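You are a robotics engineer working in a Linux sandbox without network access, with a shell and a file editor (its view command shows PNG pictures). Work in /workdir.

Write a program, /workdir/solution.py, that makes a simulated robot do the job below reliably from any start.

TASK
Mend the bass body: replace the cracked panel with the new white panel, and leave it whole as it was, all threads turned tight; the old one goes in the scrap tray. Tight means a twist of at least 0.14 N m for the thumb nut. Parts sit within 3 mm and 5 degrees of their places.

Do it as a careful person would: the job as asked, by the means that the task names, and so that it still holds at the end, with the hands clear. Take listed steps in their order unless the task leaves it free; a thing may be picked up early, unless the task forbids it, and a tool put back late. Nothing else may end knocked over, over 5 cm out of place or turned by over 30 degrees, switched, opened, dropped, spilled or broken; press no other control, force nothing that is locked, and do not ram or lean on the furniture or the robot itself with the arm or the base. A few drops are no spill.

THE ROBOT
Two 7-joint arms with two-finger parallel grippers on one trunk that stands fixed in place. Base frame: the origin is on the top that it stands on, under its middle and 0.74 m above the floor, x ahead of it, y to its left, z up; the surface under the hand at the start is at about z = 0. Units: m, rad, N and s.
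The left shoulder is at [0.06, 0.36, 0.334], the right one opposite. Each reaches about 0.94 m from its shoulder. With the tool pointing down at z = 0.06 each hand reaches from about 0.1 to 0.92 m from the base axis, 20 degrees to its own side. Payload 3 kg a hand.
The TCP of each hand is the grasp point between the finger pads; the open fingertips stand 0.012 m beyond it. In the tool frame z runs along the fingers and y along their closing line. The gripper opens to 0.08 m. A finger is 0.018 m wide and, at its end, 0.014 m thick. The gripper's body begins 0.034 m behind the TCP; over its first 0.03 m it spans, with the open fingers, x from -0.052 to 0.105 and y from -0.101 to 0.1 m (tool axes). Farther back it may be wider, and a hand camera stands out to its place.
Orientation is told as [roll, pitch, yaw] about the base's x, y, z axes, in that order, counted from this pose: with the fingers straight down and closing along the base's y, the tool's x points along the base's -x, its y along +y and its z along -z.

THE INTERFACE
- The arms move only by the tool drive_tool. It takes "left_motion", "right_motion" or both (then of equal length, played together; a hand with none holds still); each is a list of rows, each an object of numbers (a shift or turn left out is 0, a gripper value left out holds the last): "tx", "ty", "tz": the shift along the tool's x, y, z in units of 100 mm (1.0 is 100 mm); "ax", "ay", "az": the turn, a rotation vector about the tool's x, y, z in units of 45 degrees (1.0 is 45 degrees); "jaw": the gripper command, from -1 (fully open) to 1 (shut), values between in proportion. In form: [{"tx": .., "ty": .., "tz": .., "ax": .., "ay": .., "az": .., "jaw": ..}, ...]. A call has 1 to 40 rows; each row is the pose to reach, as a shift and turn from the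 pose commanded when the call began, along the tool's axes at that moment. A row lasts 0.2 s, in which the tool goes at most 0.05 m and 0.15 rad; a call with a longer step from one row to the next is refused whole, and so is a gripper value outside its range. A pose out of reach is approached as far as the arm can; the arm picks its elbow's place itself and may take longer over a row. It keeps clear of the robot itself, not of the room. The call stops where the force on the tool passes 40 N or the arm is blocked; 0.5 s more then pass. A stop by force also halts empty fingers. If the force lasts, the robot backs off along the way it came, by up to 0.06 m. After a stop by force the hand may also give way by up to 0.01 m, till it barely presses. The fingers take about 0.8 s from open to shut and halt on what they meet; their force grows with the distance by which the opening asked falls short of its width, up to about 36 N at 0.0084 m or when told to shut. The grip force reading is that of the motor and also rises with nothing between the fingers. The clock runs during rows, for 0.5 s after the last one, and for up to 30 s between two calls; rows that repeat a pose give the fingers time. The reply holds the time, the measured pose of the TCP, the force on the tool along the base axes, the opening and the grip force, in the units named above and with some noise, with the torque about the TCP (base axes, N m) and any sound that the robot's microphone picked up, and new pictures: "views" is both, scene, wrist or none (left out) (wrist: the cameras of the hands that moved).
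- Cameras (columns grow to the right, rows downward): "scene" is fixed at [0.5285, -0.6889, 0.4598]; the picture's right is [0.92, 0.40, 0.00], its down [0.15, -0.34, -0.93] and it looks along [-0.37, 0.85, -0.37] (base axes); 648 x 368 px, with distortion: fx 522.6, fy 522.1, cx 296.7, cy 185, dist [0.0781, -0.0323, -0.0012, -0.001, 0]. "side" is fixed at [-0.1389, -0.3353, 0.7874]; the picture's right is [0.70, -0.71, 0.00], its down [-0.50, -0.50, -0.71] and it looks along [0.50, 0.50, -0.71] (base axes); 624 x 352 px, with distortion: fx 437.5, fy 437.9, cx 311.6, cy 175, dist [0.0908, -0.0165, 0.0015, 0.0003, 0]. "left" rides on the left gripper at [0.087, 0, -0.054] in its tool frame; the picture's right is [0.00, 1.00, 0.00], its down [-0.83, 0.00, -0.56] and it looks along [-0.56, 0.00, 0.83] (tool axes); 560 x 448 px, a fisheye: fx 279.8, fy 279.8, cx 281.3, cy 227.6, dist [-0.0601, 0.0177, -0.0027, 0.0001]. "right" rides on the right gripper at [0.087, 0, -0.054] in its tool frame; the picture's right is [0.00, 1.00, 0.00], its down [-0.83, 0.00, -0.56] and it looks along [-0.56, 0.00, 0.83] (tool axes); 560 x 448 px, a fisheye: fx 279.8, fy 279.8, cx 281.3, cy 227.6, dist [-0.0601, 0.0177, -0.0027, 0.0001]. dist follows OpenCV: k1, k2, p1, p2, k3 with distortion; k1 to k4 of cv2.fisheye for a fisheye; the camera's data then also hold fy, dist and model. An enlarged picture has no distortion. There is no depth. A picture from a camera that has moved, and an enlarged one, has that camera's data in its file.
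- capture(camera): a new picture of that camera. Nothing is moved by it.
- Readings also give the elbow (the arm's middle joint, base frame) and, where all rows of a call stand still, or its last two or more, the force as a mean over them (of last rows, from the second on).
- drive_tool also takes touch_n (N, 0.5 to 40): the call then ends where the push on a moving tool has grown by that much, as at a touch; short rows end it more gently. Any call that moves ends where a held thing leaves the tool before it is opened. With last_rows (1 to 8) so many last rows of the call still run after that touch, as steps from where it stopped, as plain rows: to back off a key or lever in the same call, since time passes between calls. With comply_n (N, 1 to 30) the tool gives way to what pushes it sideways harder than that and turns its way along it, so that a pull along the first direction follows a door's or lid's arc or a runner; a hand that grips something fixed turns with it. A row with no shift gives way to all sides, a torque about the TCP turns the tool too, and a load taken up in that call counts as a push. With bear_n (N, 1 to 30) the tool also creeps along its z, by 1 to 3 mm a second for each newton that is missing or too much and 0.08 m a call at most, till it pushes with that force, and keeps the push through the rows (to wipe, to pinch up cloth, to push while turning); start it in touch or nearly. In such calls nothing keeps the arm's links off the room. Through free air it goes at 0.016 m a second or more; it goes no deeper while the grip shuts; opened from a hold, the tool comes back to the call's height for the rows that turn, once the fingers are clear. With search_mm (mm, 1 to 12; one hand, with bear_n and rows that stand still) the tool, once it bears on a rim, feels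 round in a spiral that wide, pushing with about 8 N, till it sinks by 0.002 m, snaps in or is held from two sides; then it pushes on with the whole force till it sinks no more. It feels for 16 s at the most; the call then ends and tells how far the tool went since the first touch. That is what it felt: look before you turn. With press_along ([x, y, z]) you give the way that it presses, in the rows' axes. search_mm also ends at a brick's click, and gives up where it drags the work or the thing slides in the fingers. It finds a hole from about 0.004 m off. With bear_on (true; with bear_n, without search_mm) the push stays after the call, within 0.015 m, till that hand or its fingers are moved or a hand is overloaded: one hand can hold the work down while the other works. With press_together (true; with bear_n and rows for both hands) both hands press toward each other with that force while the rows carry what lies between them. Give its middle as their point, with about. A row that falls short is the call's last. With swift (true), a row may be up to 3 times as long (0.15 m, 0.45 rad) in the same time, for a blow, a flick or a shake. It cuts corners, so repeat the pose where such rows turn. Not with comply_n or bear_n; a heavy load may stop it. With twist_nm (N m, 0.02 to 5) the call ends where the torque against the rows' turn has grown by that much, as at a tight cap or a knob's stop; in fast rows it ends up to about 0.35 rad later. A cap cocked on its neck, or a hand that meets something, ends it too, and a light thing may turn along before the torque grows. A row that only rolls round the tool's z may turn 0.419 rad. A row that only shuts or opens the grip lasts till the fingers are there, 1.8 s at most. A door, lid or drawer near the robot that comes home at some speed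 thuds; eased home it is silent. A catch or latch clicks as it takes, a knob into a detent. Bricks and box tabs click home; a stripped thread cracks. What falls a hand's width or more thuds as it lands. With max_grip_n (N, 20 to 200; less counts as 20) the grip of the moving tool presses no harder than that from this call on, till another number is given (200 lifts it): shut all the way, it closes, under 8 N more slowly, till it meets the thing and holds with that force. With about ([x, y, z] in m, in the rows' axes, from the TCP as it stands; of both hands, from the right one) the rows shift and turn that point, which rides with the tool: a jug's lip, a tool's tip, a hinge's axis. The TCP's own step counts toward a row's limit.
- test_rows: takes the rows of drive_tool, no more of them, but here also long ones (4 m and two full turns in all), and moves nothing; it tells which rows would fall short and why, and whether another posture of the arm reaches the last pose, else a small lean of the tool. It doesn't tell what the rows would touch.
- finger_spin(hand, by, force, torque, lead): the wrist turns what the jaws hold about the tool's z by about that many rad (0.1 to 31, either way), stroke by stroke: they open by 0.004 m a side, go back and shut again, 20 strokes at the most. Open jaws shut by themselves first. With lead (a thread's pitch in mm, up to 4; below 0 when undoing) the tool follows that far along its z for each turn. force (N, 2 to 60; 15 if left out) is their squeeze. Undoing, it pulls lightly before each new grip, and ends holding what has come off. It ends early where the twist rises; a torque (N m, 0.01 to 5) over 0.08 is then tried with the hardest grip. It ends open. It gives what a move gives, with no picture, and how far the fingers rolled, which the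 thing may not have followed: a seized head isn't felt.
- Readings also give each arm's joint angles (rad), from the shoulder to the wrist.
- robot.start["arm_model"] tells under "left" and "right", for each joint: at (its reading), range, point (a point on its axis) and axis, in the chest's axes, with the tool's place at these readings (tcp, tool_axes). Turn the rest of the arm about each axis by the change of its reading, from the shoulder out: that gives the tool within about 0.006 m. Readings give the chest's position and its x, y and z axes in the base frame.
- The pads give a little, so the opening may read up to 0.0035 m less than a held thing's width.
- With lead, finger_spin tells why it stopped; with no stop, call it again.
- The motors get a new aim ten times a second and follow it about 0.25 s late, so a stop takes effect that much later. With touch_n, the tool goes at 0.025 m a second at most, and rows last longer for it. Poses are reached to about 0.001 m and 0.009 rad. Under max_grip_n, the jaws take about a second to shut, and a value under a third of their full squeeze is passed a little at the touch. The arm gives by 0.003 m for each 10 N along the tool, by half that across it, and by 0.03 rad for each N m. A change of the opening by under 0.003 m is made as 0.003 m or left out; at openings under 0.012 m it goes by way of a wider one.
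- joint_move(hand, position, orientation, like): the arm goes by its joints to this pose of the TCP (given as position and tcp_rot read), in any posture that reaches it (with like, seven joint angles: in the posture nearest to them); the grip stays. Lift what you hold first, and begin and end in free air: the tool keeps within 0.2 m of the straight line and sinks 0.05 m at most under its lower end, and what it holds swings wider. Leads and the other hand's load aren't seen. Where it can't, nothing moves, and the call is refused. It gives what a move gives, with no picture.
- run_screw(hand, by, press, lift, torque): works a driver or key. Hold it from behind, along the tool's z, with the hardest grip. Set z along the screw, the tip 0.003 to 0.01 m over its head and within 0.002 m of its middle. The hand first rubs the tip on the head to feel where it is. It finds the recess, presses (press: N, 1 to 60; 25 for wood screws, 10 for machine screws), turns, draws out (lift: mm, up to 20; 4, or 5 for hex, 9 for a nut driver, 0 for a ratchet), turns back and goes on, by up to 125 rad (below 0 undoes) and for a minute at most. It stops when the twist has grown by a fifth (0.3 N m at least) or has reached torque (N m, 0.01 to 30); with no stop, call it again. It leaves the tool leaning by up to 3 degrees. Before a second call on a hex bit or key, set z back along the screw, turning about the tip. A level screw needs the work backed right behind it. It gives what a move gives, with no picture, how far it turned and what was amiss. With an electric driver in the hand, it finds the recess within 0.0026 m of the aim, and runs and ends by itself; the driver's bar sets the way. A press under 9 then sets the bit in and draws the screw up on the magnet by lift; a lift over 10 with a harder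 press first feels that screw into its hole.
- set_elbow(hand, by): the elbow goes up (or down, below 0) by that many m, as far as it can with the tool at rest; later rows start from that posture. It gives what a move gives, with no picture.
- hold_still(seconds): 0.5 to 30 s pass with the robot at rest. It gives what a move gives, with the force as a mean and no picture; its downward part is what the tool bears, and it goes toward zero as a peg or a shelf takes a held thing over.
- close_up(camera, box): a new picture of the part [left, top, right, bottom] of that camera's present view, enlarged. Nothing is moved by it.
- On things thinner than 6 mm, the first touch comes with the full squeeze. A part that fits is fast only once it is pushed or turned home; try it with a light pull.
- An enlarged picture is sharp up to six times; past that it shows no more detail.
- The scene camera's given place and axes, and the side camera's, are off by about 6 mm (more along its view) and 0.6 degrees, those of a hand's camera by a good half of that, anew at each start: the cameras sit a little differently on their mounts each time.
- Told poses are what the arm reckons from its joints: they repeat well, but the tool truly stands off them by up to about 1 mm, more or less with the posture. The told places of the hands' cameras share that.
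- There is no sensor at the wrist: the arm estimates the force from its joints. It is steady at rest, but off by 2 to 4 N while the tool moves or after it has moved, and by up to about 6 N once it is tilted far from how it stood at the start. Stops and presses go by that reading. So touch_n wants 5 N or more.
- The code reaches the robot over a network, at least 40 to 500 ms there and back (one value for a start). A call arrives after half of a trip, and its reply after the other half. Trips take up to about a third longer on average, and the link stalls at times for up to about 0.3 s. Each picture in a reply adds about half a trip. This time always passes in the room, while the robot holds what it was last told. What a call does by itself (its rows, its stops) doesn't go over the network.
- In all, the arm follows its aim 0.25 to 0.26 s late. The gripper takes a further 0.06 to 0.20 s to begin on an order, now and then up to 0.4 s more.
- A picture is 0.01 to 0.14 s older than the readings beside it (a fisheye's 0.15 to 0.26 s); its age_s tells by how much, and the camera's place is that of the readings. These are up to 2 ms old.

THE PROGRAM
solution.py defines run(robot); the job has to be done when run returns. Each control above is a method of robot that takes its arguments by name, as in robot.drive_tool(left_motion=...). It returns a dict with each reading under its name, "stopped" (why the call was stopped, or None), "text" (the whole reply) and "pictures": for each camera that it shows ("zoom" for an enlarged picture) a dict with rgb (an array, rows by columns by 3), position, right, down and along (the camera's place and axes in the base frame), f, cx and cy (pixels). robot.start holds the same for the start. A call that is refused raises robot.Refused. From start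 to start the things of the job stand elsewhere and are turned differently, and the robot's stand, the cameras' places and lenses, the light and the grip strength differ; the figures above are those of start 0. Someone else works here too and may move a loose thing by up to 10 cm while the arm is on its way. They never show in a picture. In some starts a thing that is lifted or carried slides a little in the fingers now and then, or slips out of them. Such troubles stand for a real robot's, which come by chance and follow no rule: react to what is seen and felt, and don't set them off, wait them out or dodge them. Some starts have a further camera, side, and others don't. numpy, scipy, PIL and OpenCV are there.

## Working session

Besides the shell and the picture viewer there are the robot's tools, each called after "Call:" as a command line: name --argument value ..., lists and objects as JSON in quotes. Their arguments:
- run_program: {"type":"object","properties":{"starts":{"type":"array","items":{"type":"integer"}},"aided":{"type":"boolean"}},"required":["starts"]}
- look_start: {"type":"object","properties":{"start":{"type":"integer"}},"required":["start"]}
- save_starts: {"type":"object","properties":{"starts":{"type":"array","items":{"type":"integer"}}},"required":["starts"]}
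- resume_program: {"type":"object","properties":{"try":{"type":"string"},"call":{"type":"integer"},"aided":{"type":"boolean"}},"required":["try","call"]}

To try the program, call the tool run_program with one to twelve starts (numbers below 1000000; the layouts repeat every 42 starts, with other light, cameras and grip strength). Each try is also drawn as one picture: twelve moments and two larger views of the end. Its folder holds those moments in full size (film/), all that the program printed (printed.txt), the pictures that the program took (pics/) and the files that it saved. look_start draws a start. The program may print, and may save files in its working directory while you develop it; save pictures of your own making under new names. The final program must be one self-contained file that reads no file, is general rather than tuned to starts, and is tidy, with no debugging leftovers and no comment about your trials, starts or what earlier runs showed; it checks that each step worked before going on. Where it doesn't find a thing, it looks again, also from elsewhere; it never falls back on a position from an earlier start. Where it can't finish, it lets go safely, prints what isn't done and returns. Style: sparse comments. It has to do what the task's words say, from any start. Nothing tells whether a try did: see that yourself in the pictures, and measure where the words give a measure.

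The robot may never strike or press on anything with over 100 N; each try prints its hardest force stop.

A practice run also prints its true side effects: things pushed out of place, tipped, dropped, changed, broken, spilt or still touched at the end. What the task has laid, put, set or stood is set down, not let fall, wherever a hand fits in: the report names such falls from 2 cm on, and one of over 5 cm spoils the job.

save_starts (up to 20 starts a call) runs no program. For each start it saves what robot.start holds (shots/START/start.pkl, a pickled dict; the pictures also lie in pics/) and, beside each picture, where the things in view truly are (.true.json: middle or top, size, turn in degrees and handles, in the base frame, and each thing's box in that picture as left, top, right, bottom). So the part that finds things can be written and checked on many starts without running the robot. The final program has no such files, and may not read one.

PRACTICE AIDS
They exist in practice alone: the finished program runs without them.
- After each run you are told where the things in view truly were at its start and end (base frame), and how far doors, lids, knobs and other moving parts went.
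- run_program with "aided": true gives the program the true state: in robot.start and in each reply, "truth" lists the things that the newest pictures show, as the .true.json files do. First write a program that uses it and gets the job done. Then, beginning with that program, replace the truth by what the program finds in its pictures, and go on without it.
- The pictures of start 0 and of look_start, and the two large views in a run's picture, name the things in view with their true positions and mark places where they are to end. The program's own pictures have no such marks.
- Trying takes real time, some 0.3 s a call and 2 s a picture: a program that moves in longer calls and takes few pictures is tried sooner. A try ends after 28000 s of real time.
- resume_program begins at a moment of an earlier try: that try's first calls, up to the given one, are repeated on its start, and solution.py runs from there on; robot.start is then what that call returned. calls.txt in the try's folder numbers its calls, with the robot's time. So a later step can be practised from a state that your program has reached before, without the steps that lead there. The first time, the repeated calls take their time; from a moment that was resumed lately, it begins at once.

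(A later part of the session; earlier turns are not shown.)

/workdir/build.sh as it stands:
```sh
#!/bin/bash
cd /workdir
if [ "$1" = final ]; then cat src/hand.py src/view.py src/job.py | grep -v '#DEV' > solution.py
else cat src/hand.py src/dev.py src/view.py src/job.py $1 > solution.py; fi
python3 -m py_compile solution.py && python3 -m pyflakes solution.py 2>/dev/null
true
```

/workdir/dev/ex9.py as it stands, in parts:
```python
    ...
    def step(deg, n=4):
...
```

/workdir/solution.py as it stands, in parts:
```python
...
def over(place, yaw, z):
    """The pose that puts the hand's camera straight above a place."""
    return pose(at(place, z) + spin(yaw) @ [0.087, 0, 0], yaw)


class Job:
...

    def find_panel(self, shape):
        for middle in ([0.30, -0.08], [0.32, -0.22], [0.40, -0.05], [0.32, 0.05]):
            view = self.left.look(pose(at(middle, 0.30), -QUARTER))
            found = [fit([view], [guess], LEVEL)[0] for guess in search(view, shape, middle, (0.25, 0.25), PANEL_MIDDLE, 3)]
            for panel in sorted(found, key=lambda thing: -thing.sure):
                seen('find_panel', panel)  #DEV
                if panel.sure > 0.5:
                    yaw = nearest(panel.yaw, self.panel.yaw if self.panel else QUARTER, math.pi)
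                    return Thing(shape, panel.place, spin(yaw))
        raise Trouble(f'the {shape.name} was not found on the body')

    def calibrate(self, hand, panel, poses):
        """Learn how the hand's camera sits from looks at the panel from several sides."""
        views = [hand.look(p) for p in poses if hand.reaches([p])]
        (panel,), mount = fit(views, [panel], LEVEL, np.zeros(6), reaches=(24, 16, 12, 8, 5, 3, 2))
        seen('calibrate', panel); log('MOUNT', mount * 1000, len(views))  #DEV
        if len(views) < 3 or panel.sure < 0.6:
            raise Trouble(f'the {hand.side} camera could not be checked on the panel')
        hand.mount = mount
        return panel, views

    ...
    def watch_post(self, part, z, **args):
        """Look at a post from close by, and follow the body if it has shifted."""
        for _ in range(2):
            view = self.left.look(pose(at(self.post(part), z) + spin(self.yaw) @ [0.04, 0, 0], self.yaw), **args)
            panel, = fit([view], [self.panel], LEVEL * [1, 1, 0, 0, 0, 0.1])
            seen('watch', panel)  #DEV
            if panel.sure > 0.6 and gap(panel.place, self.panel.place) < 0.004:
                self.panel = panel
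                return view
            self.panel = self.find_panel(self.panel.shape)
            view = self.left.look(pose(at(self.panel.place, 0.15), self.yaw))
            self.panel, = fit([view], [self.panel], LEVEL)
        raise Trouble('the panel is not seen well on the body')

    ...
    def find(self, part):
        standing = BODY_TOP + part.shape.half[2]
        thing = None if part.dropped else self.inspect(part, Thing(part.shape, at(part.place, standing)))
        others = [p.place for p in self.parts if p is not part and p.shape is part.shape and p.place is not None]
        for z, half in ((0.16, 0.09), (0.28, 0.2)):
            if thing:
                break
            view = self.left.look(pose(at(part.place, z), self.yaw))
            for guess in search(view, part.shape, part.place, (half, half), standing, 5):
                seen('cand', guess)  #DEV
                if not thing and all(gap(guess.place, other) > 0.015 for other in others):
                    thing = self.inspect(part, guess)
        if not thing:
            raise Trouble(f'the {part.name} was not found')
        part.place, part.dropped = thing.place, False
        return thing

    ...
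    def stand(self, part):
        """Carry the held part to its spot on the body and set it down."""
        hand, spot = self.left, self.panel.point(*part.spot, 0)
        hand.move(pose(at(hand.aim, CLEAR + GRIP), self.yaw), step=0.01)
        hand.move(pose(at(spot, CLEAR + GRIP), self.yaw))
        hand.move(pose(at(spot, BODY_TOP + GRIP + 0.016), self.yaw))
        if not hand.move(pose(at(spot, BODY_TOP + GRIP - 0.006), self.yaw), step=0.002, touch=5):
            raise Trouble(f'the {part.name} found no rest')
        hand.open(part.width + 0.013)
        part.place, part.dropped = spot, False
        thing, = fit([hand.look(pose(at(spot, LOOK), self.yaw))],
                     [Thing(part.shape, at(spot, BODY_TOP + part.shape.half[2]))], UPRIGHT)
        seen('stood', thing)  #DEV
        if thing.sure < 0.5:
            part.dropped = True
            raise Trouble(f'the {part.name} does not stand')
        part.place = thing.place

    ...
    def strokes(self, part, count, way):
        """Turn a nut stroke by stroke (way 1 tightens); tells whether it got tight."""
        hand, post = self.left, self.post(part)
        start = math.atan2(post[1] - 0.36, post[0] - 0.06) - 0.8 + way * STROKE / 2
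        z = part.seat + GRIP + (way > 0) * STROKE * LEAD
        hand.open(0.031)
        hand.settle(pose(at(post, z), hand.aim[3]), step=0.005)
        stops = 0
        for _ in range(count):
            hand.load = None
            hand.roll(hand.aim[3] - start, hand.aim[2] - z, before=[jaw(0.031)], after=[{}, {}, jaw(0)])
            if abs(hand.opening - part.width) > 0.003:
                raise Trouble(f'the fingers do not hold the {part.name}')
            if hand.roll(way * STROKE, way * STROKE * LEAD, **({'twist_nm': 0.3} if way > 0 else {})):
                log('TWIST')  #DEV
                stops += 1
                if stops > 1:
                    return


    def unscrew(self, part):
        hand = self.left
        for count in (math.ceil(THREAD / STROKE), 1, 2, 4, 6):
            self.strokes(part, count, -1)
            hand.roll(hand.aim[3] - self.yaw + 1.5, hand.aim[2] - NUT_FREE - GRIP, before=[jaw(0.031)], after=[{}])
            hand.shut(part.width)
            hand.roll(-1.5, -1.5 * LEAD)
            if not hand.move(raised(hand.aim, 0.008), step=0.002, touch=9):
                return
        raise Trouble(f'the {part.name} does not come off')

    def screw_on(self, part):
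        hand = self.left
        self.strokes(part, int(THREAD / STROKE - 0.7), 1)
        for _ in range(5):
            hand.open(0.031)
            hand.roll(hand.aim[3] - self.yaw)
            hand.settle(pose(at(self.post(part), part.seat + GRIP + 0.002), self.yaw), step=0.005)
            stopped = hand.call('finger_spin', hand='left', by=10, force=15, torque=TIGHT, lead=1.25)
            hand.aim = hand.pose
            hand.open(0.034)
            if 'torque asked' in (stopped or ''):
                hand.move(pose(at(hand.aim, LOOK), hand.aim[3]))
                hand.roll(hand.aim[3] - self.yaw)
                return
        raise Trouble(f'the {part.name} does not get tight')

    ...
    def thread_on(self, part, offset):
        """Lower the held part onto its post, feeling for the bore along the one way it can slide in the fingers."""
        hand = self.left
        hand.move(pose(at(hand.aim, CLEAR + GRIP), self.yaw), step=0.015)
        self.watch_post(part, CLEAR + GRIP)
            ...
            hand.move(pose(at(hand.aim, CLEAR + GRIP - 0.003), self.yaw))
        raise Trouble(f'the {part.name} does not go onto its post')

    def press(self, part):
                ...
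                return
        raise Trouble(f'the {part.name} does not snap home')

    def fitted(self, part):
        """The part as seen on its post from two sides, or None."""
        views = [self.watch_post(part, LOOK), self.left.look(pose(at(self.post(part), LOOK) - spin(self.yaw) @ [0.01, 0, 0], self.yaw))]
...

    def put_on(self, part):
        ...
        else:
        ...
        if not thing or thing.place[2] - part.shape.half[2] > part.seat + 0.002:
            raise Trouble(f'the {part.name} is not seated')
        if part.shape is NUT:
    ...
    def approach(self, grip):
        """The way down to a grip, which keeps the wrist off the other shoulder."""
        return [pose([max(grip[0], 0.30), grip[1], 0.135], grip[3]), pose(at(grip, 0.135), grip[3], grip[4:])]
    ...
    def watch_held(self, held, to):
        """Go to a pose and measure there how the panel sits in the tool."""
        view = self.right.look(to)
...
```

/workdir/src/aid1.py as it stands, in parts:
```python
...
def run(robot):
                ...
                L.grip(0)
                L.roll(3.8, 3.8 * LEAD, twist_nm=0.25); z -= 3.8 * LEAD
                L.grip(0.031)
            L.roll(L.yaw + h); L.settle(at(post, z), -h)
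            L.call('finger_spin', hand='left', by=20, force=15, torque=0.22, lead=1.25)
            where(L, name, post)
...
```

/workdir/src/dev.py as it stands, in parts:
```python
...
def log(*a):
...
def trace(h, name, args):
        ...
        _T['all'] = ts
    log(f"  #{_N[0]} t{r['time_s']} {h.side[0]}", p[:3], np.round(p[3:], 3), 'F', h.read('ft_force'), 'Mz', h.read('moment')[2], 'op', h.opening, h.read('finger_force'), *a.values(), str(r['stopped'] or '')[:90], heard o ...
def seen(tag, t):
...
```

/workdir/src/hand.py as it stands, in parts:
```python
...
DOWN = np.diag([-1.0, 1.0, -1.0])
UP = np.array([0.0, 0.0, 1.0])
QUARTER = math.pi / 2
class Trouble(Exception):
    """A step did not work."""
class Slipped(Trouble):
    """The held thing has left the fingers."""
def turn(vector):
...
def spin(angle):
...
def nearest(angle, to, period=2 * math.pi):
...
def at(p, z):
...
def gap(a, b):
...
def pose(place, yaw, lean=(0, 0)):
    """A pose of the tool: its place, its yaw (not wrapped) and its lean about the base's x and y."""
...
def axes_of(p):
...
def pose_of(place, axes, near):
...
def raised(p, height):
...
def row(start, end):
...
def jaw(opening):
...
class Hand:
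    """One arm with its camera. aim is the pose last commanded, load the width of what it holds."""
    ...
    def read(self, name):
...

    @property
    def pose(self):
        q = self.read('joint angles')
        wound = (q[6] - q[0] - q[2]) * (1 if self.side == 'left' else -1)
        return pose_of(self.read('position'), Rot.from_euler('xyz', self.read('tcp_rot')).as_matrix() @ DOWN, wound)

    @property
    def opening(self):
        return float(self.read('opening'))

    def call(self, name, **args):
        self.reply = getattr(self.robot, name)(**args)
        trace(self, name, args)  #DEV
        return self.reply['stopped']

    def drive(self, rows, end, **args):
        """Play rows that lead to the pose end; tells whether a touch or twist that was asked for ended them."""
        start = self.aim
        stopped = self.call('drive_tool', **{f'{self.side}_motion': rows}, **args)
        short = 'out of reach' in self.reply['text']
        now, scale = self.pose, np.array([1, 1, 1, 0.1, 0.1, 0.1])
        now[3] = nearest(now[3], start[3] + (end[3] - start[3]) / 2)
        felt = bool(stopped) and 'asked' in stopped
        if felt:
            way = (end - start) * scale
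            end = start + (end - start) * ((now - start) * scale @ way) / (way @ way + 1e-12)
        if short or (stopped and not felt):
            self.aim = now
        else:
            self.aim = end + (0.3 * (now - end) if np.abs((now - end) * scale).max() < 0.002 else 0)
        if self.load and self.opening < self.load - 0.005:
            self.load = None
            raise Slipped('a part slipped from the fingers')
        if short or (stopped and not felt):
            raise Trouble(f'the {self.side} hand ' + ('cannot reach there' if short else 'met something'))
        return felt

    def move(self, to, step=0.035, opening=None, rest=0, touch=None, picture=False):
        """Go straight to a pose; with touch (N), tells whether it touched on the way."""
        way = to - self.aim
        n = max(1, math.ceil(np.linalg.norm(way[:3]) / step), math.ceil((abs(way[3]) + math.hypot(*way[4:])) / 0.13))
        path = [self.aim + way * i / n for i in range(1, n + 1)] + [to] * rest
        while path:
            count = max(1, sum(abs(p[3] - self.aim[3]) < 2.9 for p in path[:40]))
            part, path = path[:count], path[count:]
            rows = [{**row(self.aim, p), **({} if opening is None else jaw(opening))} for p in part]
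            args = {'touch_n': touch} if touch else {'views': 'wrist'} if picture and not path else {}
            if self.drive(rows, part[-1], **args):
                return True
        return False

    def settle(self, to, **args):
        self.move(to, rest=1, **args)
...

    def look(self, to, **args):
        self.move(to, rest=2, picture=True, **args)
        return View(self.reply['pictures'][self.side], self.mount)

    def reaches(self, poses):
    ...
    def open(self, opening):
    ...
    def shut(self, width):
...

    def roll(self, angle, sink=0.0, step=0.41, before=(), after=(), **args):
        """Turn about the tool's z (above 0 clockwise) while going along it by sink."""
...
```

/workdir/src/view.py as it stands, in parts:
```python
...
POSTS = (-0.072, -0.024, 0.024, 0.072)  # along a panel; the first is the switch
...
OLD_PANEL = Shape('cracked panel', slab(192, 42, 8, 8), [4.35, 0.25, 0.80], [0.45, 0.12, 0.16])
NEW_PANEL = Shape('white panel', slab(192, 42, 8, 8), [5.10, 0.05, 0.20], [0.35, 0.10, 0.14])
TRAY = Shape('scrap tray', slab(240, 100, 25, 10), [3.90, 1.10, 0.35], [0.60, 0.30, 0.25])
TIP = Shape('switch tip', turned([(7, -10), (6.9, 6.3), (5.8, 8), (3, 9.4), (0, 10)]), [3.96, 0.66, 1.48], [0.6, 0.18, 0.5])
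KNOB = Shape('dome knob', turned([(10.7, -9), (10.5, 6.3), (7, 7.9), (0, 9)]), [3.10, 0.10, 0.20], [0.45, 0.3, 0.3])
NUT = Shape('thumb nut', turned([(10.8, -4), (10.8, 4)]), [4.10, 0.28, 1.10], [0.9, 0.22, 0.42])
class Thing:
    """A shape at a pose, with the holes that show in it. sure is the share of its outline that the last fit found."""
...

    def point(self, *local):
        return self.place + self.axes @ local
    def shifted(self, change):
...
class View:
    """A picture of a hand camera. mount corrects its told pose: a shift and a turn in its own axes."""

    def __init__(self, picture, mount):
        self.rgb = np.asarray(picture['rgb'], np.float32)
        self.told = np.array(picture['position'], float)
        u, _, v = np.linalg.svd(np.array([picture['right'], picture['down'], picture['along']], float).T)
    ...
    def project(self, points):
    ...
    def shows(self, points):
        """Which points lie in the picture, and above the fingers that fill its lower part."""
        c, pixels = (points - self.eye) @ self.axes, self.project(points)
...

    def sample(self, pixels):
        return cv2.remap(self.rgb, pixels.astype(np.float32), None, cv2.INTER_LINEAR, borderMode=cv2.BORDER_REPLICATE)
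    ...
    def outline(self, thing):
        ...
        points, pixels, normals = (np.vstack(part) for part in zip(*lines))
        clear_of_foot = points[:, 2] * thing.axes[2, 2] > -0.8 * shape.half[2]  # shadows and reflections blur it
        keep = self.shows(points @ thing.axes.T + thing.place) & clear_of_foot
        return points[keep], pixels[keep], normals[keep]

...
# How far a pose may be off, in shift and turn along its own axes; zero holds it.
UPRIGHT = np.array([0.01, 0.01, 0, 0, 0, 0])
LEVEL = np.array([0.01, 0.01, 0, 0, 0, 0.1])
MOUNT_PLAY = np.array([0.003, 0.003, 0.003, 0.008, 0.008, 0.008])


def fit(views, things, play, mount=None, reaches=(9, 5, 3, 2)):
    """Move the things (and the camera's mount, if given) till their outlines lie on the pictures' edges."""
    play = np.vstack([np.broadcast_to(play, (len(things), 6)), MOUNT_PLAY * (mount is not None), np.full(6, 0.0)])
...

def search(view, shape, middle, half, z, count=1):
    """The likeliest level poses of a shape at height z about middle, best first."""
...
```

```bash
cd /workdir && cp -r src src_v1 && python3 - <<'EOF'
p='src/hand.py'; s=open(p).read()
old=s[s.index("    def call(self"):s.index("    def settle(")]
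new='''    def call(self, name, **args):
        try:
            self.reply = getattr(self.robot, name)(**args)
        except self.robot.Refused as refusal:
            raise Trouble(f'a move was refused: {refusal}')
        trace(self, name, args)  #DEV
        return self.reply['stopped'] or ''

    def heard(self, sound):
        return any(line.startswith('heard') and sound in line for line in self.reply['text'].splitlines())

    def drive(self, rows, end, **args):
        """Play rows that lead to the pose end; tells whether a touch, twist or search that was asked for ended them."""
        start = self.aim
        stopped = self.call('drive_tool', **{f'{self.side}_motion': rows}, **args)
        short = 'out of reach' in self.reply['text']
        now, scale = self.pose, np.array([1, 1, 1, 0.1, 0.1, 0.1])
        now[3] = nearest(now[3], start[3] + (end[3] - start[3]) / 2)
        felt = bool(stopped) and bool(args.keys() & {'touch_n', 'twist_nm', 'search_mm'})
        if felt:
            way = (end - start) * scale
            end = start + (end - start) * ((now - start) * scale @ way) / (way @ way + 1e-12)
        if short or (stopped and 'asked' not in stopped):
            self.aim = now
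        else:
            self.aim = end + (0.3 * (now - end) if np.abs((now - end) * scale).max() < 0.002 else 0)
        if self.load and (self.opening < self.load - 0.005 or 'left the tool' in stopped):
            self.load = None
            raise Slipped('a part slipped from the fingers')
        if short or (stopped and not felt):
            raise Trouble(f'the {self.side} hand ' + ('cannot reach there' if short else 'met something'))
        return felt

    def move(self, *stops, step=0.035, opening=None, rest=0, touch=None, picture=False):
        """Go straight from pose to pose; with touch (N), tells whether it touched on the way."""
        path = []
        for start, end in zip((self.aim, *stops), stops):
            way = end - start
            n = max(1, math.ceil(np.linalg.norm(way[:3]) / step), math.ceil((abs(way[3]) + math.hypot(*way[4:])) / 0.13))
            path += [start + way * i / n for i in range(1, n + 1)]
        path += path[-1:] * rest
        path = sabotage(self, path)  #DEV
        while path:
            count = min([40] + [max(i, 1) for i, p in enumerate(path) if abs(p[3] - self.aim[3]) > 2.9])
            part, path = path[:count], path[count:]
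            rows = [{**row(self.aim, p), **({} if opening is None else jaw(opening))} for p in part]
            rows = sabotage_rows(self, rows)  #DEV
            args = {'touch_n': touch} if touch else {'views': 'wrist'} if picture and not path else {}
            if self.drive(rows, part[-1], **args):
                return True
        return False

    def upright(self, z, yaw=None):
        """The pose straight over or under the present one, with the fingers pointing down."""
        return pose(at(self.aim, z), self.aim[3] if yaw is None else yaw)

'''
s=s.replace(old,new)
s=s.replace("return View(self.reply['pictures'][self.side], self.mount)","return View(self.reply['pictures'][self.side], self.mount, self.opening > 0.038)")
s=s.replace('''    def roll(self''','''    def grip(self, to, width):
        """Come down over a thing and shut on it; tells whether the fingers had room."""
        self.settle(to - [*axes_of(to)[:, 2] * 0.017, 0, 0, 0])
        if self.move(to, step=0.005, touch=10) and self.pose[2] > to[2] + 0.003:
            return False
        self.shut(width)
        return True

    def probe(self, force):
        """Feel round for a bore, then push with this force."""
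        self.drive([{}, {}], self.aim, bear_n=force, search_mm=5)

    def roll(self''')
open(p,'w').write(s)

p='src/view.py'; s=open(p).read()
s=s.replace('''    def point(self, *local):''','''    @property
    def tilt(self):
        return math.acos(np.clip(self.axes[2, 2], -1, 1))

    @property
    def foot(self):
        return self.place[2] + np.min(self.shape.points @ self.axes[2])

    def point(self, *local):''')
s=s.replace('''    """A picture of a hand camera. mount corrects its told pose: a shift and a turn in its own axes."""

    def __init__(self, picture, mount):
        self.rgb = np.asarray(picture['rgb'], np.float32)
''','''    """A picture of a hand camera. mount corrects its told pose: a shift and a turn in its own axes."""

    def __init__(self, picture, mount, fingers_apart=False):
        self.rgb, self.fingers_apart = np.asarray(picture['rgb'], np.float32), fingers_apart
''')
old=s[s.index("        \"\"\"Which points lie in the picture"):s.index("    def sample(")]
new='''        """Which points lie in the picture, and above or between the fingers that fill its lower part."""
        c, pixels = (points - self.eye) @ self.axes, self.project(points)
        across, down, ahead = np.moveaxis(c, -1, 0)
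        inside = np.all((pixels > 4) & (pixels < np.array(self.rgb.shape[1::-1]) - 5), -1)
        between = self.fingers_apart & (np.abs(across) < 0.15 * ahead) & (down < 0.7 * ahead)
        return inside & ((down < 0.26 * ahead) | between) & (ahead > 0.55 * np.linalg.norm(c, axis=-1))

'''
s=s.replace(old,new)
old=s[s.index("        clear_of_foot ="):s.index("        return points[keep]")]
new='''        height = points @ thing.axes[2] if shape.round else points[:, 2]
        clear_of_foot = height > -0.8 * shape.half[2]  # shadows and reflections blur the foot
        keep = self.shows(points @ thing.axes.T + thing.place) & clear_of_foot
'''
s=s.replace(old,new)
old=s[s.index("UPRIGHT = "):s.index("MOUNT_PLAY = ")]
new='''UPRIGHT = np.array([0.01, 0.01, 0, 0, 0, 0])
LOOSE = np.array([0.01, 0.01, 0.004, 0, 0, 0])
LEVEL = np.array([0.01, 0.01, 0, 0, 0, 0.1])
TILTED = np.array([0.01, 0.01, 0.005, 0.03, 0.03, 0.05])
FREE = np.array([0.015, 0.015, 0.015, 0.2, 0.2, 0.2])
IN_HAND = np.array([0.008, 0.0007, 0.004, 0.01, 0.1, 0.01])
'''
s=s.replace(old,new)
s=s.replace('''def fit(views, things, play, mount=None, reaches=(9, 5, 3, 2)):''','''NEAR, WIDE = (9, 5, 3, 2), (20, 14, 9, 5, 3, 2)  # pixels within which edges are sought, round by round


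def fit(views, things, play, reaches=NEAR, mount=None):''')
s=s.replace("0.008, 0.008, 0.008])\n\n\nNEAR","0.008, 0.008, 0.008])\nNEAR")
s=s.replace('''def search(view''','''def best_fit(views, guesses, play, reaches=NEAR):
    return max((fit(views, [guess], play, reaches)[0] for guess in guesses), key=lambda thing: thing.sure)


def search(view''')
s=s.rstrip('\n')+'''


def in_any_attitude(views, guess):
    """The best fit of a thing that may have fallen; it counts as level unless another attitude fits clearly better."""
    shape = guess.shape
    if shape is TRAY:
        return best_fit(views, [guess], LEVEL, WIDE)
    if shape.round:
        level = best_fit(views, [Thing(shape, guess.place)], FREE * [1, 1, 1, 0, 0, 0], WIDE)
        others = [spin(a) @ turn([0, QUARTER, 0]) for a in np.arange(8) * math.pi / 4] + [guess.axes]
    else:
        level = best_fit(views, [Thing(shape, guess.place, spin(guess.yaw), POSTS)], FREE * [1, 1, 1, 0, 0, 1], WIDE)
        others = [guess.axes @ turn([0, pitch, 0]) for pitch in (-0.3, 0, 0.3)]
    if level.sure > 0.95:
        return level
    other = best_fit(views, [Thing(shape, guess.place, axes, level.holes) for axes in others], FREE, WIDE)
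    return other if other.sure > level.sure + 0.08 else level
'''
open(p,'w').write(s)
EOF
cat >> src/dev.py <<'EOF'
_SAB = {'plan': None, 'n': 0}
def sabotage(h, path):
    return path
def sabotage_rows(h, rows):
    return _SAB['plan'](h, rows) if _SAB['plan'] and h.load else rows
EOF
cat > src/job.py <<'EOF'


BODY_TOP = 0.044
PANEL_MIDDLE = BODY_TOP + 0.004
TRAY_FLOOR = 0.004
GRIP = 0.014  # of the TCP over the foot of what it takes: the fingertips stay 2 mm clear
CARRY = 0.083 + GRIP  # over the posts and knobs
LOOK = 0.12
PITCH = 0.00125
LEAD = PITCH / (2 * math.pi)
STROKE = 4.0
THREAD = 39.5  # rad from the seat till a nut is free
TIGHT = 0.22
NUT_FREE = 0.060  # foot of a nut that rests on its stud
PANEL_WIDTH = 0.042
PANEL_JAWS = 0.049
TRIES = 6


class Part:
    """A thing to be moved. place is None while it sits on its posts; dropped tells that it may lie anyhow."""

    def __init__(self, shape, post=0, seat=BODY_TOP, way=()):
        self.shape, self.post, self.seat, self.way = shape, post, seat, way
        self.width = 2 * shape.half[1] - 0.001
        self.jaws = self.width + 0.013
        self.place, self.dropped = None, False
        self.name = shape.name + (f' {post}' if post else '')


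def over(place, yaw, z):
    """The pose that puts the hand's camera straight above a place."""
    return pose(at(place, z) + spin(yaw) @ [0.087, 0, 0], yaw)


def on_body(panel, along, inward):
    """A point of the body's top, in mm from the panel's middle."""
    return panel.point(along / 1000, -inward / 1000, -0.004)


def calibrate(hand, panel, poses):
    """Learn how the hand's camera sits from looks at the panel from several sides."""
    views = [hand.look(p) for p in poses if hand.reaches([p])]
    if len(views) >= 3:
        (panel,), mount = fit(views, [panel], LEVEL, (24, 16, 12, 8, 5, 3, 2), np.zeros(6))
        seen('calibrate', panel); log('MOUNT', mount * 1000, len(views))  #DEV
        if panel.sure > 0.6:
            hand.mount = mount
            return panel, views
    raise Trouble(f'the {hand.side} camera could not be checked on the panel')


def hunt(hand, shape, near, yaw, limits, taken=()):
    """Look for a thing about a place, ever farther off, from pairs of stands within limits of x."""
    floors = (0,) if shape is TRAY else (0, BODY_TOP) if shape.round else (0.004, 0.03, 0.06)
    low = 0.17 if shape.round else 0.27
    for dx, dy, z in ((0, 0, low), (0, 0, low + 0.07), (0, 0.12, low), (0, -0.12, low), (0.1, 0, low), (-0.1, 0, low),
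                      (0, 0.24, low + 0.04), (0, -0.24, low + 0.04)):
        middle = near + [dx, dy, 0]
        x = np.clip(middle[0], limits[0] + 0.035, limits[1] - 0.035)
        stands = [pose([x + side, middle[1], z] + spin(yaw) @ [0.02, 0, 0], yaw) for side in (-0.035, 0.035)]
        if not hand.reaches([hand.upright(z)] + stands):
            continue
        hand.move(hand.upright(max(z, hand.aim[2])))
        views = [hand.look(stand) for stand in stands]
        guesses = [guess for floor in floors for view in views[:1 + shape.round]
                   for guess in search(view, shape, middle, (z * 0.8, z * 0.7), floor + shape.half[2], 2 + shape.round)]
        found = []
        for guess in sorted(guesses, key=lambda thing: -thing.sure)[:8]:
            thing = in_any_attitude(views, guess)
            seen('cand', thing)  #DEV
            if thing.sure > 0.55 and thing.foot > -0.006 and all(np.linalg.norm(thing.place - p) > 0.012 for p in taken):
                found.append(thing)
                if thing.sure > 0.8:
                    break
        if found:
            return max(found, key=lambda thing: thing.sure)
    raise Trouble(f'the {shape.name} was not found')


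class Controls:
    """The left hand's work: switch tip, knobs and thumb nuts."""

    def __init__(self, hand):
        self.hand, self.panel = hand, None
        self.parts = [Part(TIP, 0, 0.057, [(-50, 38), (42, 40), (85, 172)]),
                      Part(KNOB, 1, 0.062, [(42, 40), (42, 125)]),
                      Part(KNOB, 2, 0.062, [(78, 125)]),
                      Part(KNOB, 3, 0.062, [(114, 125)]),
                      Part(NUT, 1, 0.052, [(42, 40), (42, 75)]),
                      Part(NUT, 2, 0.052, [(78, 75)]),
                      Part(NUT, 3, 0.052, [(114, 75)])]

    @property
    def yaw(self):
        return nearest(self.panel.yaw, -QUARTER, math.pi)

    def post(self, part):
        return self.panel.point(POSTS[part.post], 0, 0)

    def seated(self, part):
        return at(self.post(part), part.seat + part.shape.half[2])

    def above(self, place, z):
        return pose(at(place, z), self.yaw)

    def find_panel(self, shape):
        self.hand.move(self.hand.upright(max(self.hand.aim[2], 0.25)))
        for middle in ([0.30, -0.08], [0.32, -0.22], [0.40, -0.05], [0.32, 0.05]):
            view = self.hand.look(pose(at(middle, 0.30), -QUARTER))
            guesses = search(view, shape, middle, (0.25, 0.25), PANEL_MIDDLE, 3)
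            panel = best_fit([view], guesses, LEVEL) if guesses else None
            seen('find_panel', panel)  #DEV
            if panel and panel.sure > 0.5:
                return Thing(shape, panel.place, spin(nearest(panel.yaw, self.panel.yaw if self.panel else QUARTER, math.pi)))
        raise Trouble(f'the {shape.name} was not found on the body')

    def survey(self):
        self.panel = self.find_panel(OLD_PANEL)
        yaws = self.yaw + np.array([QUARTER, 0, -QUARTER, -2.6])
        self.panel, views = calibrate(self.hand, self.panel, [pose(at(self.panel.place, 0.15), y) for y in yaws])
        ends = fit(views, [Thing(TIP, self.panel.point(u, 0, 0.019)) for u in (POSTS[0], POSTS[-1])], UPRIGHT)
        if ends[1].sure > ends[0].sure:
            self.panel.axes = spin(self.panel.yaw + math.pi)
        self.hand.move(self.above(self.panel.place, 0.15))

    def watch_post(self, part):
        """Look at a post from close by, and follow the body if it has shifted."""
        for _ in range(2):
            stand = self.above(self.post(part) + spin(self.yaw) @ [0.04, 0, 0], LOOK)
            view = self.hand.look(stand, opening=part.jaws)
            panel = best_fit([view], [self.panel], LEVEL * [1, 1, 0, 0, 0, 0.2])
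            seen('watch', panel)  #DEV
            if panel.sure > 0.6 and gap(panel.place, self.panel.place) < 0.004:
                self.panel = panel
                return view
            self.panel = self.find_panel(self.panel.shape)
            self.panel = best_fit([self.hand.look(self.above(self.panel.place, 0.15))], [self.panel], LEVEL)
        raise Trouble('the panel is not seen well on the body')

    def on_post(self, part):
        """The part as seen on its post from two sides, or None."""
        views = [self.watch_post(part), self.hand.look(self.above(self.post(part) - spin(self.yaw) @ [0.012, 0, 0], LOOK))]
        thing = best_fit(views, [Thing(part.shape, self.seated(part) + UP * z) for z in (0, 0.004, 0.008)], LOOSE)
        seen('on post', thing)  #DEV
        return thing if thing.sure > 0.5 and gap(thing.place, self.post(part)) < 0.004 else None

    def find(self, part):
        """Where a loose part is, and how it stands or lies."""
        hand = self.hand
        if not part.dropped:
            guess = Thing(part.shape, at(part.place, BODY_TOP + part.shape.half[2]))
            views = [hand.look(over(guess.place, self.yaw, LOOK), opening=part.jaws), hand.look(self.above(guess.place, LOOK))]
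            thing = best_fit(views, [guess], LOOSE)
            seen('standing', thing)  #DEV
            if thing.sure > 0.65 and abs(thing.foot - BODY_TOP) < 0.003:
                return thing
        others = [self.seated(p) if p.place is None else p.place for p in self.parts if p is not part and p.shape is part.shape]
        thing = hunt(hand, part.shape, part.place, self.yaw, (0.2, self.panel.place[0] + 0.24), others)
        z = max(thing.foot + 0.07, 0.105)
        stands = [self.above(thing.place + spin(self.yaw) @ shift, z) for shift in ([0.087, 0, 0], [0.05, 0.045, 0], [0, 0, 0])]
        thing = in_any_attitude([hand.look(stand, opening=part.jaws) for stand in stands if hand.reaches([stand])], thing)
        seen('found', thing)  #DEV
        part.place, part.dropped = thing.place, True
        if thing.sure < 0.5:
            raise Trouble(f'the {part.name} is not seen well')
        return thing

    def take(self, part, thing, yaws):
        """Grip a part with the first of these yaws that has room; tells how far its middle is from the TCP."""
        hand = self.hand
        foot = BODY_TOP if abs(thing.foot - BODY_TOP) < 0.003 else thing.foot
        for yaw in yaws:
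            high = pose(at(thing.place, max(foot + GRIP + 0.02, CARRY)), yaw)
            hand.move(high, opening=part.jaws)
            if hand.grip(pose(at(thing.place, foot + GRIP), yaw), part.width):
                across = axes_of(hand.aim)[:, 0]
                return spin(self.yaw - yaw) @ across * ((thing.place - hand.pose[:3]) @ across)
            hand.move(high)
        raise Trouble(f'the fingers have no room at the {part.name}')

    def pick_up(self, part):
        """Lift a loose part upright; tells how far its middle is from the TCP."""
        for _ in range(3):
            thing = self.find(part)
            if thing.tilt < 0.15:
                offset = self.take(part, thing, self.yaw + np.array([0, QUARTER, -0.8, 0.8]))
                self.hand.move(self.hand.upright(CARRY), self.hand.upright(CARRY, self.yaw), step=0.015)
                return offset
            self.set_upright(part, thing)
        raise Trouble(f'the {part.name} does not stand')

    def set_upright(self, part, thing):
        """Lay a toppled part on a clear place, grip it anew from a slant, and turn it up."""
        hand, top = self.hand, thing.axes[:, 2]
        self.take(part, thing, [nearest(math.atan2(top[1], top[0]), -QUARTER, math.pi)])
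        bench = on_body(self.panel, -90, 178)
        slants = [(-QUARTER, 0.56), (QUARTER, 0.85)]  # the camera leaves less room on its side
        (yaw, lean), (last_yaw, last_lean) = slants if axes_of(hand.aim)[:, 0] @ top > 0 else slants[::-1]
        hand.move(hand.upright(CARRY), pose(at(bench, CARRY), hand.aim[3]), pose(at(bench, CARRY), yaw), step=0.015)
        if thing.tilt > 0.55:
            self.touch_down(pose(at(bench, BODY_TOP + GRIP), yaw))
            hand.open(part.width + 0.005)
            hand.move(pose(at(bench + [0, 0.005, 0], BODY_TOP + 0.016), yaw, (-lean, 0)), rest=1)
            hand.shut(part.width)
            hand.move(raised(hand.aim, 0.015), hand.upright(CARRY), hand.upright(CARRY, last_yaw), step=0.015)
            self.touch_down(pose(at(bench, BODY_TOP + GRIP), last_yaw, (-last_lean, 0)))
        else:
            self.touch_down(pose(at(bench, BODY_TOP + GRIP), yaw))
        hand.open(part.jaws)
        part.place = bench
        hand.move(raised(hand.aim, 0.04), hand.upright(LOOK + 0.02), hand.upright(LOOK + 0.02, self.yaw))

    def touch_down(self, to):
        self.hand.move(raised(to, 0.016), step=0.02)
        if not self.hand.move(raised(to, -0.008), step=0.002, touch=5):
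            raise Trouble('a part found no rest on the body')

    def stand(self, part):
        """Carry the held part to its spot on the body and set it down."""
        hand, way = self.hand, [on_body(self.panel, *point) for point in part.way]
        way = way if gap(hand.aim, self.post(part)) < 0.02 else way[-1:]
        hand.move(hand.upright(CARRY), *[self.above(point, CARRY) for point in way], step=0.02)
        self.touch_down(self.above(way[-1], BODY_TOP + GRIP))
        hand.open(part.jaws)
        guess = Thing(part.shape, way[-1] + UP * part.shape.half[2])
        thing = best_fit([hand.look(hand.upright(LOOK))], [guess], UPRIGHT)
        seen('stood', thing)  #DEV
        part.place, part.dropped = thing.place, thing.sure < 0.5
        if part.dropped:
            raise Trouble(f'the {part.name} does not stand')

    def strokes(self, part, count, way):
        """Turn a nut stroke by stroke; way 1 tightens, and ends early where the nut is felt to bind."""
        hand, post, binds = self.hand, self.post(part), 0
        start = math.atan2(post[1] - 0.36, post[0] - 0.06) - 0.8 + way * STROKE / 2  # centred in the wrist's range
        z = part.seat + GRIP + (way > 0) * STROKE * LEAD
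        hand.open(0.031)
        hand.settle(pose(at(post, z), hand.aim[3]), step=0.005)
        for _ in range(count):
            hand.roll(hand.aim[3] - start, hand.aim[2] - z, before=[jaw(0.031)], after=[{}, {}, jaw(0)])
            if abs(hand.opening - part.width) > 0.003:
                raise Trouble(f'the fingers do not hold the {part.name}')
            binds += hand.roll(way * STROKE, way * STROKE * LEAD, **({'twist_nm': 0.3} if way > 0 else {}))
            if binds > 1:
                break

    def unscrew(self, part):
        hand = self.hand
        for count in (math.ceil(THREAD / STROKE), 1, 2, 4, 6):
            self.strokes(part, count, -1)
            hand.roll(hand.aim[3] - self.yaw + 1.5, hand.aim[2] - NUT_FREE - GRIP, before=[jaw(0.031)], after=[{}])
            hand.shut(part.width)
            hand.roll(-1.5, -1.5 * LEAD)
            if not hand.move(raised(hand.aim, 0.008), step=0.002, touch=9):
                return
        raise Trouble(f'the {part.name} does not come off')

    def screw_on(self, part):
        hand = self.hand
        self.strokes(part, int(THREAD / STROKE - 0.7), 1)
        for _ in range(5):
            hand.open(0.031)
            hand.roll(hand.aim[3] - self.yaw)
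            hand.settle(self.above(self.post(part), part.seat + GRIP + 0.002), step=0.005)
            stopped = hand.call('finger_spin', hand=hand.side, by=10, force=15, torque=TIGHT, lead=PITCH * 1000)
            hand.aim = hand.pose
            if 'torque asked' in stopped:
                hand.shut(part.width)
                hand.roll(0.25, step=0.06, after=[{}])  # a last nip; the pads slip before the thread can suffer
                return
        raise Trouble(f'the {part.name} does not get tight')

    def take_off(self, part):
        hand = self.hand
        thing = self.on_post(part)
        if thing:
            part.place = None
            if part.shape is NUT:
                hand.move(self.above(self.post(part), CARRY))
                self.unscrew(part)
            else:
                self.take(part, Thing(part.shape, at(thing.place, self.seated(part)[2])), [self.yaw])
            hand.move(hand.upright(CARRY - 0.005), step=0.005)
            if hand.read('ft_force')[2] < -12:
                hand.move(hand.upright(part.seat + GRIP), step=0.005)
                raise Trouble(f'the {part.name} does not come off')
            part.place = hand.aim[:3]
        elif part.place is None:
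            raise Trouble(f'the {part.name} is not seen on its post')
        else:
            self.pick_up(part)
        self.stand(part)

    def bring(self, part):
        """Pick a loose part up and hold it just over its post."""
        hand = self.hand
        place = self.post(part) - self.pick_up(part)
        way = [] if part.dropped else [on_body(self.panel, *point) for point in part.way[-2::-1]]
        hand.move(*[self.above(point, CARRY) for point in way + [place]], step=0.02)
        hand.settle(self.above(place, CARRY - 0.003))

    def put_on(self, part):
        hand = self.hand
        if part.dropped or part.place is None:
            thing = self.on_post(part)
        else:
            thing, _ = None, self.watch_post(part)
        if not thing:
            if part.place is None:
                part.place, part.dropped = self.post(part), True
            self.bring(part)
        if part.shape is NUT:
            if not thing:
                self.lower_nut(part)
            part.place = None
            self.screw_on(part)
        else:
            if thing:
                self.take(part, thing, [self.yaw])
            self.press(part)
        hand.open(part.jaws)
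        hand.move(hand.upright(LOOK), hand.upright(LOOK, self.yaw))
        thing = self.on_post(part)
        if thing and thing.foot > part.seat + 0.003:
            raise Trouble(f'the {part.name} is not seated')

    def lower_nut(self, part):
        hand, entered = self.hand, NUT_FREE + GRIP + 0.007
        hand.move(hand.upright(NUT_FREE + GRIP - 0.002), step=0.002, touch=6)
        if hand.pose[2] > entered:
            hand.probe(8)
        log('THREAD', part.name, hand.pose[2])  #DEV
        if hand.pose[2] > entered:
            raise Trouble(f'the {part.name} does not go onto its post')

    def press(self, part):
        hand, home = self.hand, part.seat + GRIP
        hand.move(hand.upright(home - 0.02), step=0.002, touch=22)
        log('THREAD', part.name, hand.pose[2], hand.heard('snap'))  #DEV
        if not hand.heard('snap'):
            hand.probe(28)
            log('THREAD', 'probe', hand.pose[2], hand.heard('snap'))  #DEV
        if hand.heard('snap') or hand.pose[2] < home + 0.005:
            part.place = None
        if not hand.heard('snap') and hand.pose[2] > home + 0.001:
            raise Trouble(f'the {part.name} does not snap home')

    def recover(self, part=None):
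        """After a trouble: leave the hand empty and clear of the work."""
        hand = self.hand
        if hand.load and part.place is not None:
            self.stand(part)
        hand.open(max(hand.opening + 0.004, part.jaws if part else 0))
        hand.move(raised(hand.aim, 0.02), hand.upright(max(hand.aim[2] + 0.02, LOOK)))
        if part:
            hand.move(hand.upright(hand.aim[2], self.yaw))

    def make_room(self):
        self.hand.move(self.hand.upright(0.36), pose([0.42, 0.30, 0.38], 0), pose([0.36, 0.60, 0.42], 0))

    def come_back(self):
        self.hand.move(pose([0.42, 0.30, 0.38], 0), self.above(self.panel.place, 0.25))


class Panels:
    """The right hand's work: the two panels. posts is the pose that a panel has on the body."""

    def __init__(self, hand, controls):
        self.hand, self.controls = hand, controls
        self.old, self.new = Part(OLD_PANEL), Part(NEW_PANEL)
        self.posts = self.tray = self.held = self.taken_at = None

    def survey(self):
        rough = self.controls.panel
        near, panel = rough.place + [0.045, 0.045, 0], Thing(OLD_PANEL, rough.place, spin(nearest(rough.yaw, QUARTER, math.pi)))
        self.hand.move(pose(at(near, 0.25), 0))
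        poses = [pose(at(near, 0.16), panel.yaw + a) for a in (-QUARTER, 0, QUARTER)]
        self.posts, _ = calibrate(self.hand, panel, poses + [over(panel.place, panel.yaw, 0.15)])
        self.new.place = self.posts.point(0.29, 0.03, 0)
        self.tray = self.find(TRAY, self.posts.point(0.32, -0.1, 0))

    def find(self, shape, near):
        if self.hand.aim[0] < 0.3:
            self.hand.move(self.hand.upright(0.135), pose([0.3, self.hand.aim[1], 0.135], self.hand.aim[3]))
        thing = hunt(self.hand, shape, near, QUARTER, (0.3, self.posts.place[0] + 0.2))
        if thing.axes[1, 0] < 0:
            thing.axes = thing.axes @ spin(math.pi)
        seen('found', thing)  #DEV
        return thing

    def in_tray(self):
        return Thing(OLD_PANEL, at(self.tray.place, TRAY_FLOOR + 0.004), self.tray.axes, POSTS)

    def bench(self):
        """A clear place on the body where a panel can be laid and gripped anew."""
        return Thing(NEW_PANEL, on_body(self.controls.panel, -40, 190) + UP * 0.004, self.posts.axes, POSTS)

    def holding(self, panel, along):
        """The tool's pose on a panel, so far along it from its middle; it follows a sideways tilt only part way."""
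        roll = math.atan2(panel.axes[2, 1], panel.axes[2, 2])
        axes = panel.axes @ turn([np.clip(roll, -0.35, 0.35) - roll, 0, 0])
        return pose_of(panel.point(along, 0, 0) + axes[:, 2] * (GRIP - 0.004), axes @ DOWN, QUARTER)

    def placing(self, goal):
        """The tool's pose that brings the held panel to a goal."""
        axes = goal.axes @ self.held.axes.T
        return pose_of(goal.place - axes @ self.held.place, axes, QUARTER)

    def approach(self, grip):
        """The way down to a grip, which keeps the wrist off the other shoulder."""
        return [pose([max(grip[0], 0.3), grip[1], 0.135], grip[3]), pose(at(grip, 0.135), grip[3], grip[4:])]

    def can_hold(self, along, *panels):
        grips = [self.holding(panel, along) for panel in panels]
        return self.hand.reaches(self.approach(grips[0]) + [pose(at(p, z) + [-0.002, side, 0], p[3], p[4:]) for p in grips
                                                            for side in (0.005, -0.005) for z in (0.135, p[2] - 0.004, 0.135)])

    def take(self, part, panel, goal, play):
        """Look closely at a panel and lift it, if possible with a hold that also serves the goal (tells whether so)."""
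        hand, blocked = self.hand, []
        for _ in range(4):
            holds = sorted(np.arange(-0.072, 0.073, 0.012), key=lambda a: abs(a) - 3 * min([abs(a - b) for b in blocked] or [0]))
            holds = [a for a in holds if all(abs(a - b) > 0.02 for b in blocked)]
            along, serves = next(((a, len(ends) > 1) for ends in ([panel, goal], [panel]) for a in holds
                                  if self.can_hold(a, *ends)), (None, False))
            if along is None:
                break
            hand.move(self.approach(self.holding(panel, along))[0], opening=PANEL_JAWS)
            views = []
            for height, side in ((0.11, 0.04 * part.dropped), (0.045, 0)):
                grip = self.holding(panel, along)
                views.append(hand.look(grip + [side, 0, min(height, 0.16 - grip[2]), 0, 0, 0]))
                before, panel = panel, best_fit(views, [panel], play, WIDE)
                seen('take', panel)  #DEV
                if panel.sure < 0.55 or gap(panel.place, before.place) > 0.012:
                    part.place, part.dropped = before.place, True
                    raise Trouble(f'the {part.name} is not where it was')
            if part.place is None:
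                self.posts = panel
            part.place, self.taken_at = panel.place, self.holding(panel, along)
            self.held = Thing(part.shape, [along, 0, GRIP - 0.004], DOWN, POSTS)
            if hand.grip(self.taken_at, PANEL_WIDTH):
                hand.move(raised(hand.aim, 0.012), hand.upright(max(CARRY, hand.aim[2] + 0.035)), step=0.006)
                return serves
            blocked.append(along)
            hand.move(raised(hand.aim, 0.02), self.approach(hand.aim)[1])
        raise Trouble(f'the {part.name} cannot be gripped where it lies')

    def watch_held(self, to, via=()):
        """Go to a pose and measure there how the panel sits in the tool."""
        view = self.hand.look(*via, to, step=0.025)
        now = self.hand.pose
        axes = axes_of(now)
        guess = Thing(self.held.shape, now[:3] + axes @ self.held.place, axes @ self.held.axes, POSTS)
        best = best_fit([view], [guess], IN_HAND, WIDE)
        if best.sure < 0.8:
            best = best_fit([view], [guess.shifted(np.array([u, 0, 0, 0, pitch, 0])) for u in (0, -0.008, 0.008, -0.016, 0.016)
                                     for pitch in (0, -0.15, 0.15)], IN_HAND, WIDE)
        seen('held', best)  #DEV
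        if best.sure < 0.5:
            raise Trouble(f'the {best.shape.name} is not seen well in the hand')
        self.held = Thing(best.shape, axes.T @ (best.place - now[:3]), axes.T @ best.axes, POSTS)
        return view

    def lay(self, part, goal):
        """Set the held panel down at a goal; tells whether it is seen to lie there."""
        hand, down = self.hand, self.placing(goal)
        hand.move(pose(at(down, hand.aim[2]), down[3], down[4:]), raised(down, 0.035), step=0.025)
        if not hand.move(raised(down, -0.01), step=0.003, touch=6):
            raise Trouble(f'the {part.name} found no rest')
        hand.open(PANEL_JAWS)
        panel = best_fit([hand.look(raised(hand.aim, 0.1))], [Thing(part.shape, goal.place, goal.axes, POSTS)], TILTED, WIDE)
        seen('laid', panel)  #DEV
        part.place, part.dropped = goal.place, True
        return panel.sure > 0.5 and gap(panel.place, goal.place) < 0.015 and abs(panel.place[2] - goal.place[2]) < 0.005

    def scrap(self, part):
        if part.place is None:
            self.take(part, self.posts, self.in_tray(), LEVEL)
        else:
            self.tray = self.find(TRAY, self.tray.place)
            panel = self.find(part.shape, part.place)
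            if not self.take(part, panel, self.in_tray(), FREE):
                raise Trouble(f'the {part.name} needs another hold')
        past_body = self.placing(self.posts.shifted(np.array([0.235, -0.015, 0, 0, 0, 0])))
        hover = raised(self.placing(self.in_tray()), 0.042)
        turning = past_body if gap(self.taken_at, self.posts.place) < 0.08 else hover
        view = self.watch_held(hover, via=[pose(at(turning, self.hand.aim[2]), turning[3])])
        tray = best_fit([view], [self.tray], LEVEL)
        seen('tray', tray)  #DEV
        if tray.sure < 0.3 or gap(tray.place, self.tray.place) > 0.006:
            self.tray = self.find(TRAY, self.tray.place)
        if not self.lay(part, self.in_tray()):
            raise Trouble(f'the {part.name} does not lie in the tray')

    def mount(self, part):
        hand, panel = self.hand, self.find(part.shape, part.place)
        if not self.take(part, panel, self.posts, FREE if part.dropped else TILTED):
            raise Trouble(f'the {part.name} needs another hold')
        hover = CARRY - GRIP - BODY_TOP
        for shift in ((0, 0), (0, 0), (0.001, 0), (-0.001, 0), (0, 0.001), (0, -0.001), (0.003, 0), (-0.003, 0)):
            self.watch_held(raised(self.placing(self.posts), hover))
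            down = self.placing(self.posts.shifted(np.array([*shift, 0, 0, 0, 0])))
            hand.settle(raised(down, hover - 0.004))
            hand.move(raised(down, -0.006), step=0.002, touch=7)
            log('INSERT', shift, hand.pose[2] - down[2])  #DEV
            if hand.pose[2] < down[2] + 0.004:
                break
            hand.move(raised(down, hover), step=0.01)
        else:
            raise Trouble(f'the {part.name} does not go over the posts')
        hand.open(PANEL_JAWS + 0.004)
        part.place, part.dropped = self.posts.place, True
        views = [hand.look(raised(hand.aim, 0.045)), hand.look(raised(hand.aim, 0.06))]
        panel = best_fit(views, [Thing(part.shape, self.posts.place, self.posts.axes)], TILTED)
        seen('mounted', panel)  #DEV
        if panel.sure < 0.6 or np.linalg.norm(panel.place - self.posts.place) > 0.003:
            raise Trouble(f'the {part.name} does not lie on the body')
        self.controls.panel.shape = part.shape

    def recover(self, part=None):
        """After a trouble: leave the hand empty and clear of the work."""
        hand = self.hand
        if hand.load and np.linalg.norm(hand.aim[:3] - self.taken_at[:3]) > 0.008:
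            hand.move(pose(at(hand.aim, max(hand.aim[2], CARRY)), hand.aim[3], hand.aim[4:]), step=0.01)
            self.lay(part, self.bench())
        hand.open(max(hand.opening + 0.004, PANEL_JAWS))
        hand.move(raised(hand.aim, 0.01), hand.upright(max(hand.aim[2], 0.135)))
        if part and part.place is not None:
            part.dropped = True

    def make_room(self):
        self.hand.move(self.hand.upright(0.36), pose([0.45, -0.48, 0.36], 0))


def attempt(worker, step, *part):
    """Do a step, and after a trouble clear up and try again from what is then seen."""
    trouble = None
    for _ in range(TRIES):
        try:
            if trouble:
                worker.recover(*part)
            return step(*part)
        except Trouble as new_trouble:
            trouble = new_trouble
            log('TROUBLE', step.__name__, trouble)  #DEV
            if isinstance(trouble, Slipped):
                part[0].place, part[0].dropped = worker.hand.aim[:3], True
    raise trouble


def withdraw(hand):
    """Set down whatever is held, let go and rise."""
    try:
        if hand.load:
            hand.move(pose(at(hand.aim, 0.012), hand.aim[3], hand.aim[4:]), step=0.004, touch=6)
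    except Trouble:
        pass
    try:
        hand.open(min(hand.opening + 0.008, 0.08))
        hand.move(hand.upright(max(hand.aim[2], 0.135)))
    except Trouble as trouble:
        print('The hand is not clear:', trouble)


def plan(robot):
    controls = Controls(Hand(robot, 'left'))
    panels = Panels(Hand(robot, 'right'), controls)
    return [('', panels, panels.make_room), ('', controls, controls.back_off), ('find the body', controls, controls.survey),
            *[(f'take off the {p.name}', controls, controls.take_off, p) for p in controls.parts],
            ('', controls, controls.make_room), ('find the scrap tray', panels, panels.survey),
            ('scrap the cracked panel', panels, panels.scrap, panels.old), ('fit the white panel', panels, panels.mount, panels.new),
            ('', panels, panels.make_room), ('', controls, controls.come_back),
            *[(f'put on the {p.name}', controls, controls.put_on, p) for p in reversed(controls.parts)],
            ('', controls, controls.back_off)]


def run(robot):
    steps = plan(robot)
    while steps:
        _, worker, *step = steps[0]
        try:
            attempt(worker, *step)
        except Trouble as trouble:
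            withdraw(worker.hand)
            print(f'Stopped, as {trouble}. Not done:', '; '.join(words for words, *_ in steps if words) or 'raise the hand')
            return
        steps.pop(0)
    print('Done.')
EOF
python3 - <<'EOF'
p='/workdir/src/job.py'; s=open(p).read()
s=s.replace('''    def make_room(self):
        self.hand.move(self.hand.upright(0.36), pose([0.42, 0.30, 0.38], 0)''','''    def back_off(self):
        """Rise, and keep from the wall behind the table."""
        aim = self.hand.aim
        self.hand.move(self.hand.upright(0.36), pose([min(aim[0], 0.42), aim[1], 0.36], aim[3]))

    def make_room(self):
        self.hand.move(self.hand.upright(0.36), pose([0.42, 0.30, 0.38], 0)''')
s=s.replace("return [('', panels, panels.make_room), ('', controls, controls.back_off), ","return [('', controls, controls.back_off), ('', panels, panels.make_room), ")
open(p,'w').write(s)
p='/workdir/src/hand.py'; s=open(p).read()
s=s.replace('''    def look(self, to, **args):
        self.move(to, rest=2''','''    def look(self, *stops, **args):
        self.move(*stops, rest=2''')
open(p,'w').write(s)
EOF
./build.sh; python3 -c "import pyflakes" 
```

```text
Traceback (most recent call last):
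  File "<string>", line 1, in <module>
    import pyflakes
ModuleNotFoundError: No module named 'pyflakes'
```

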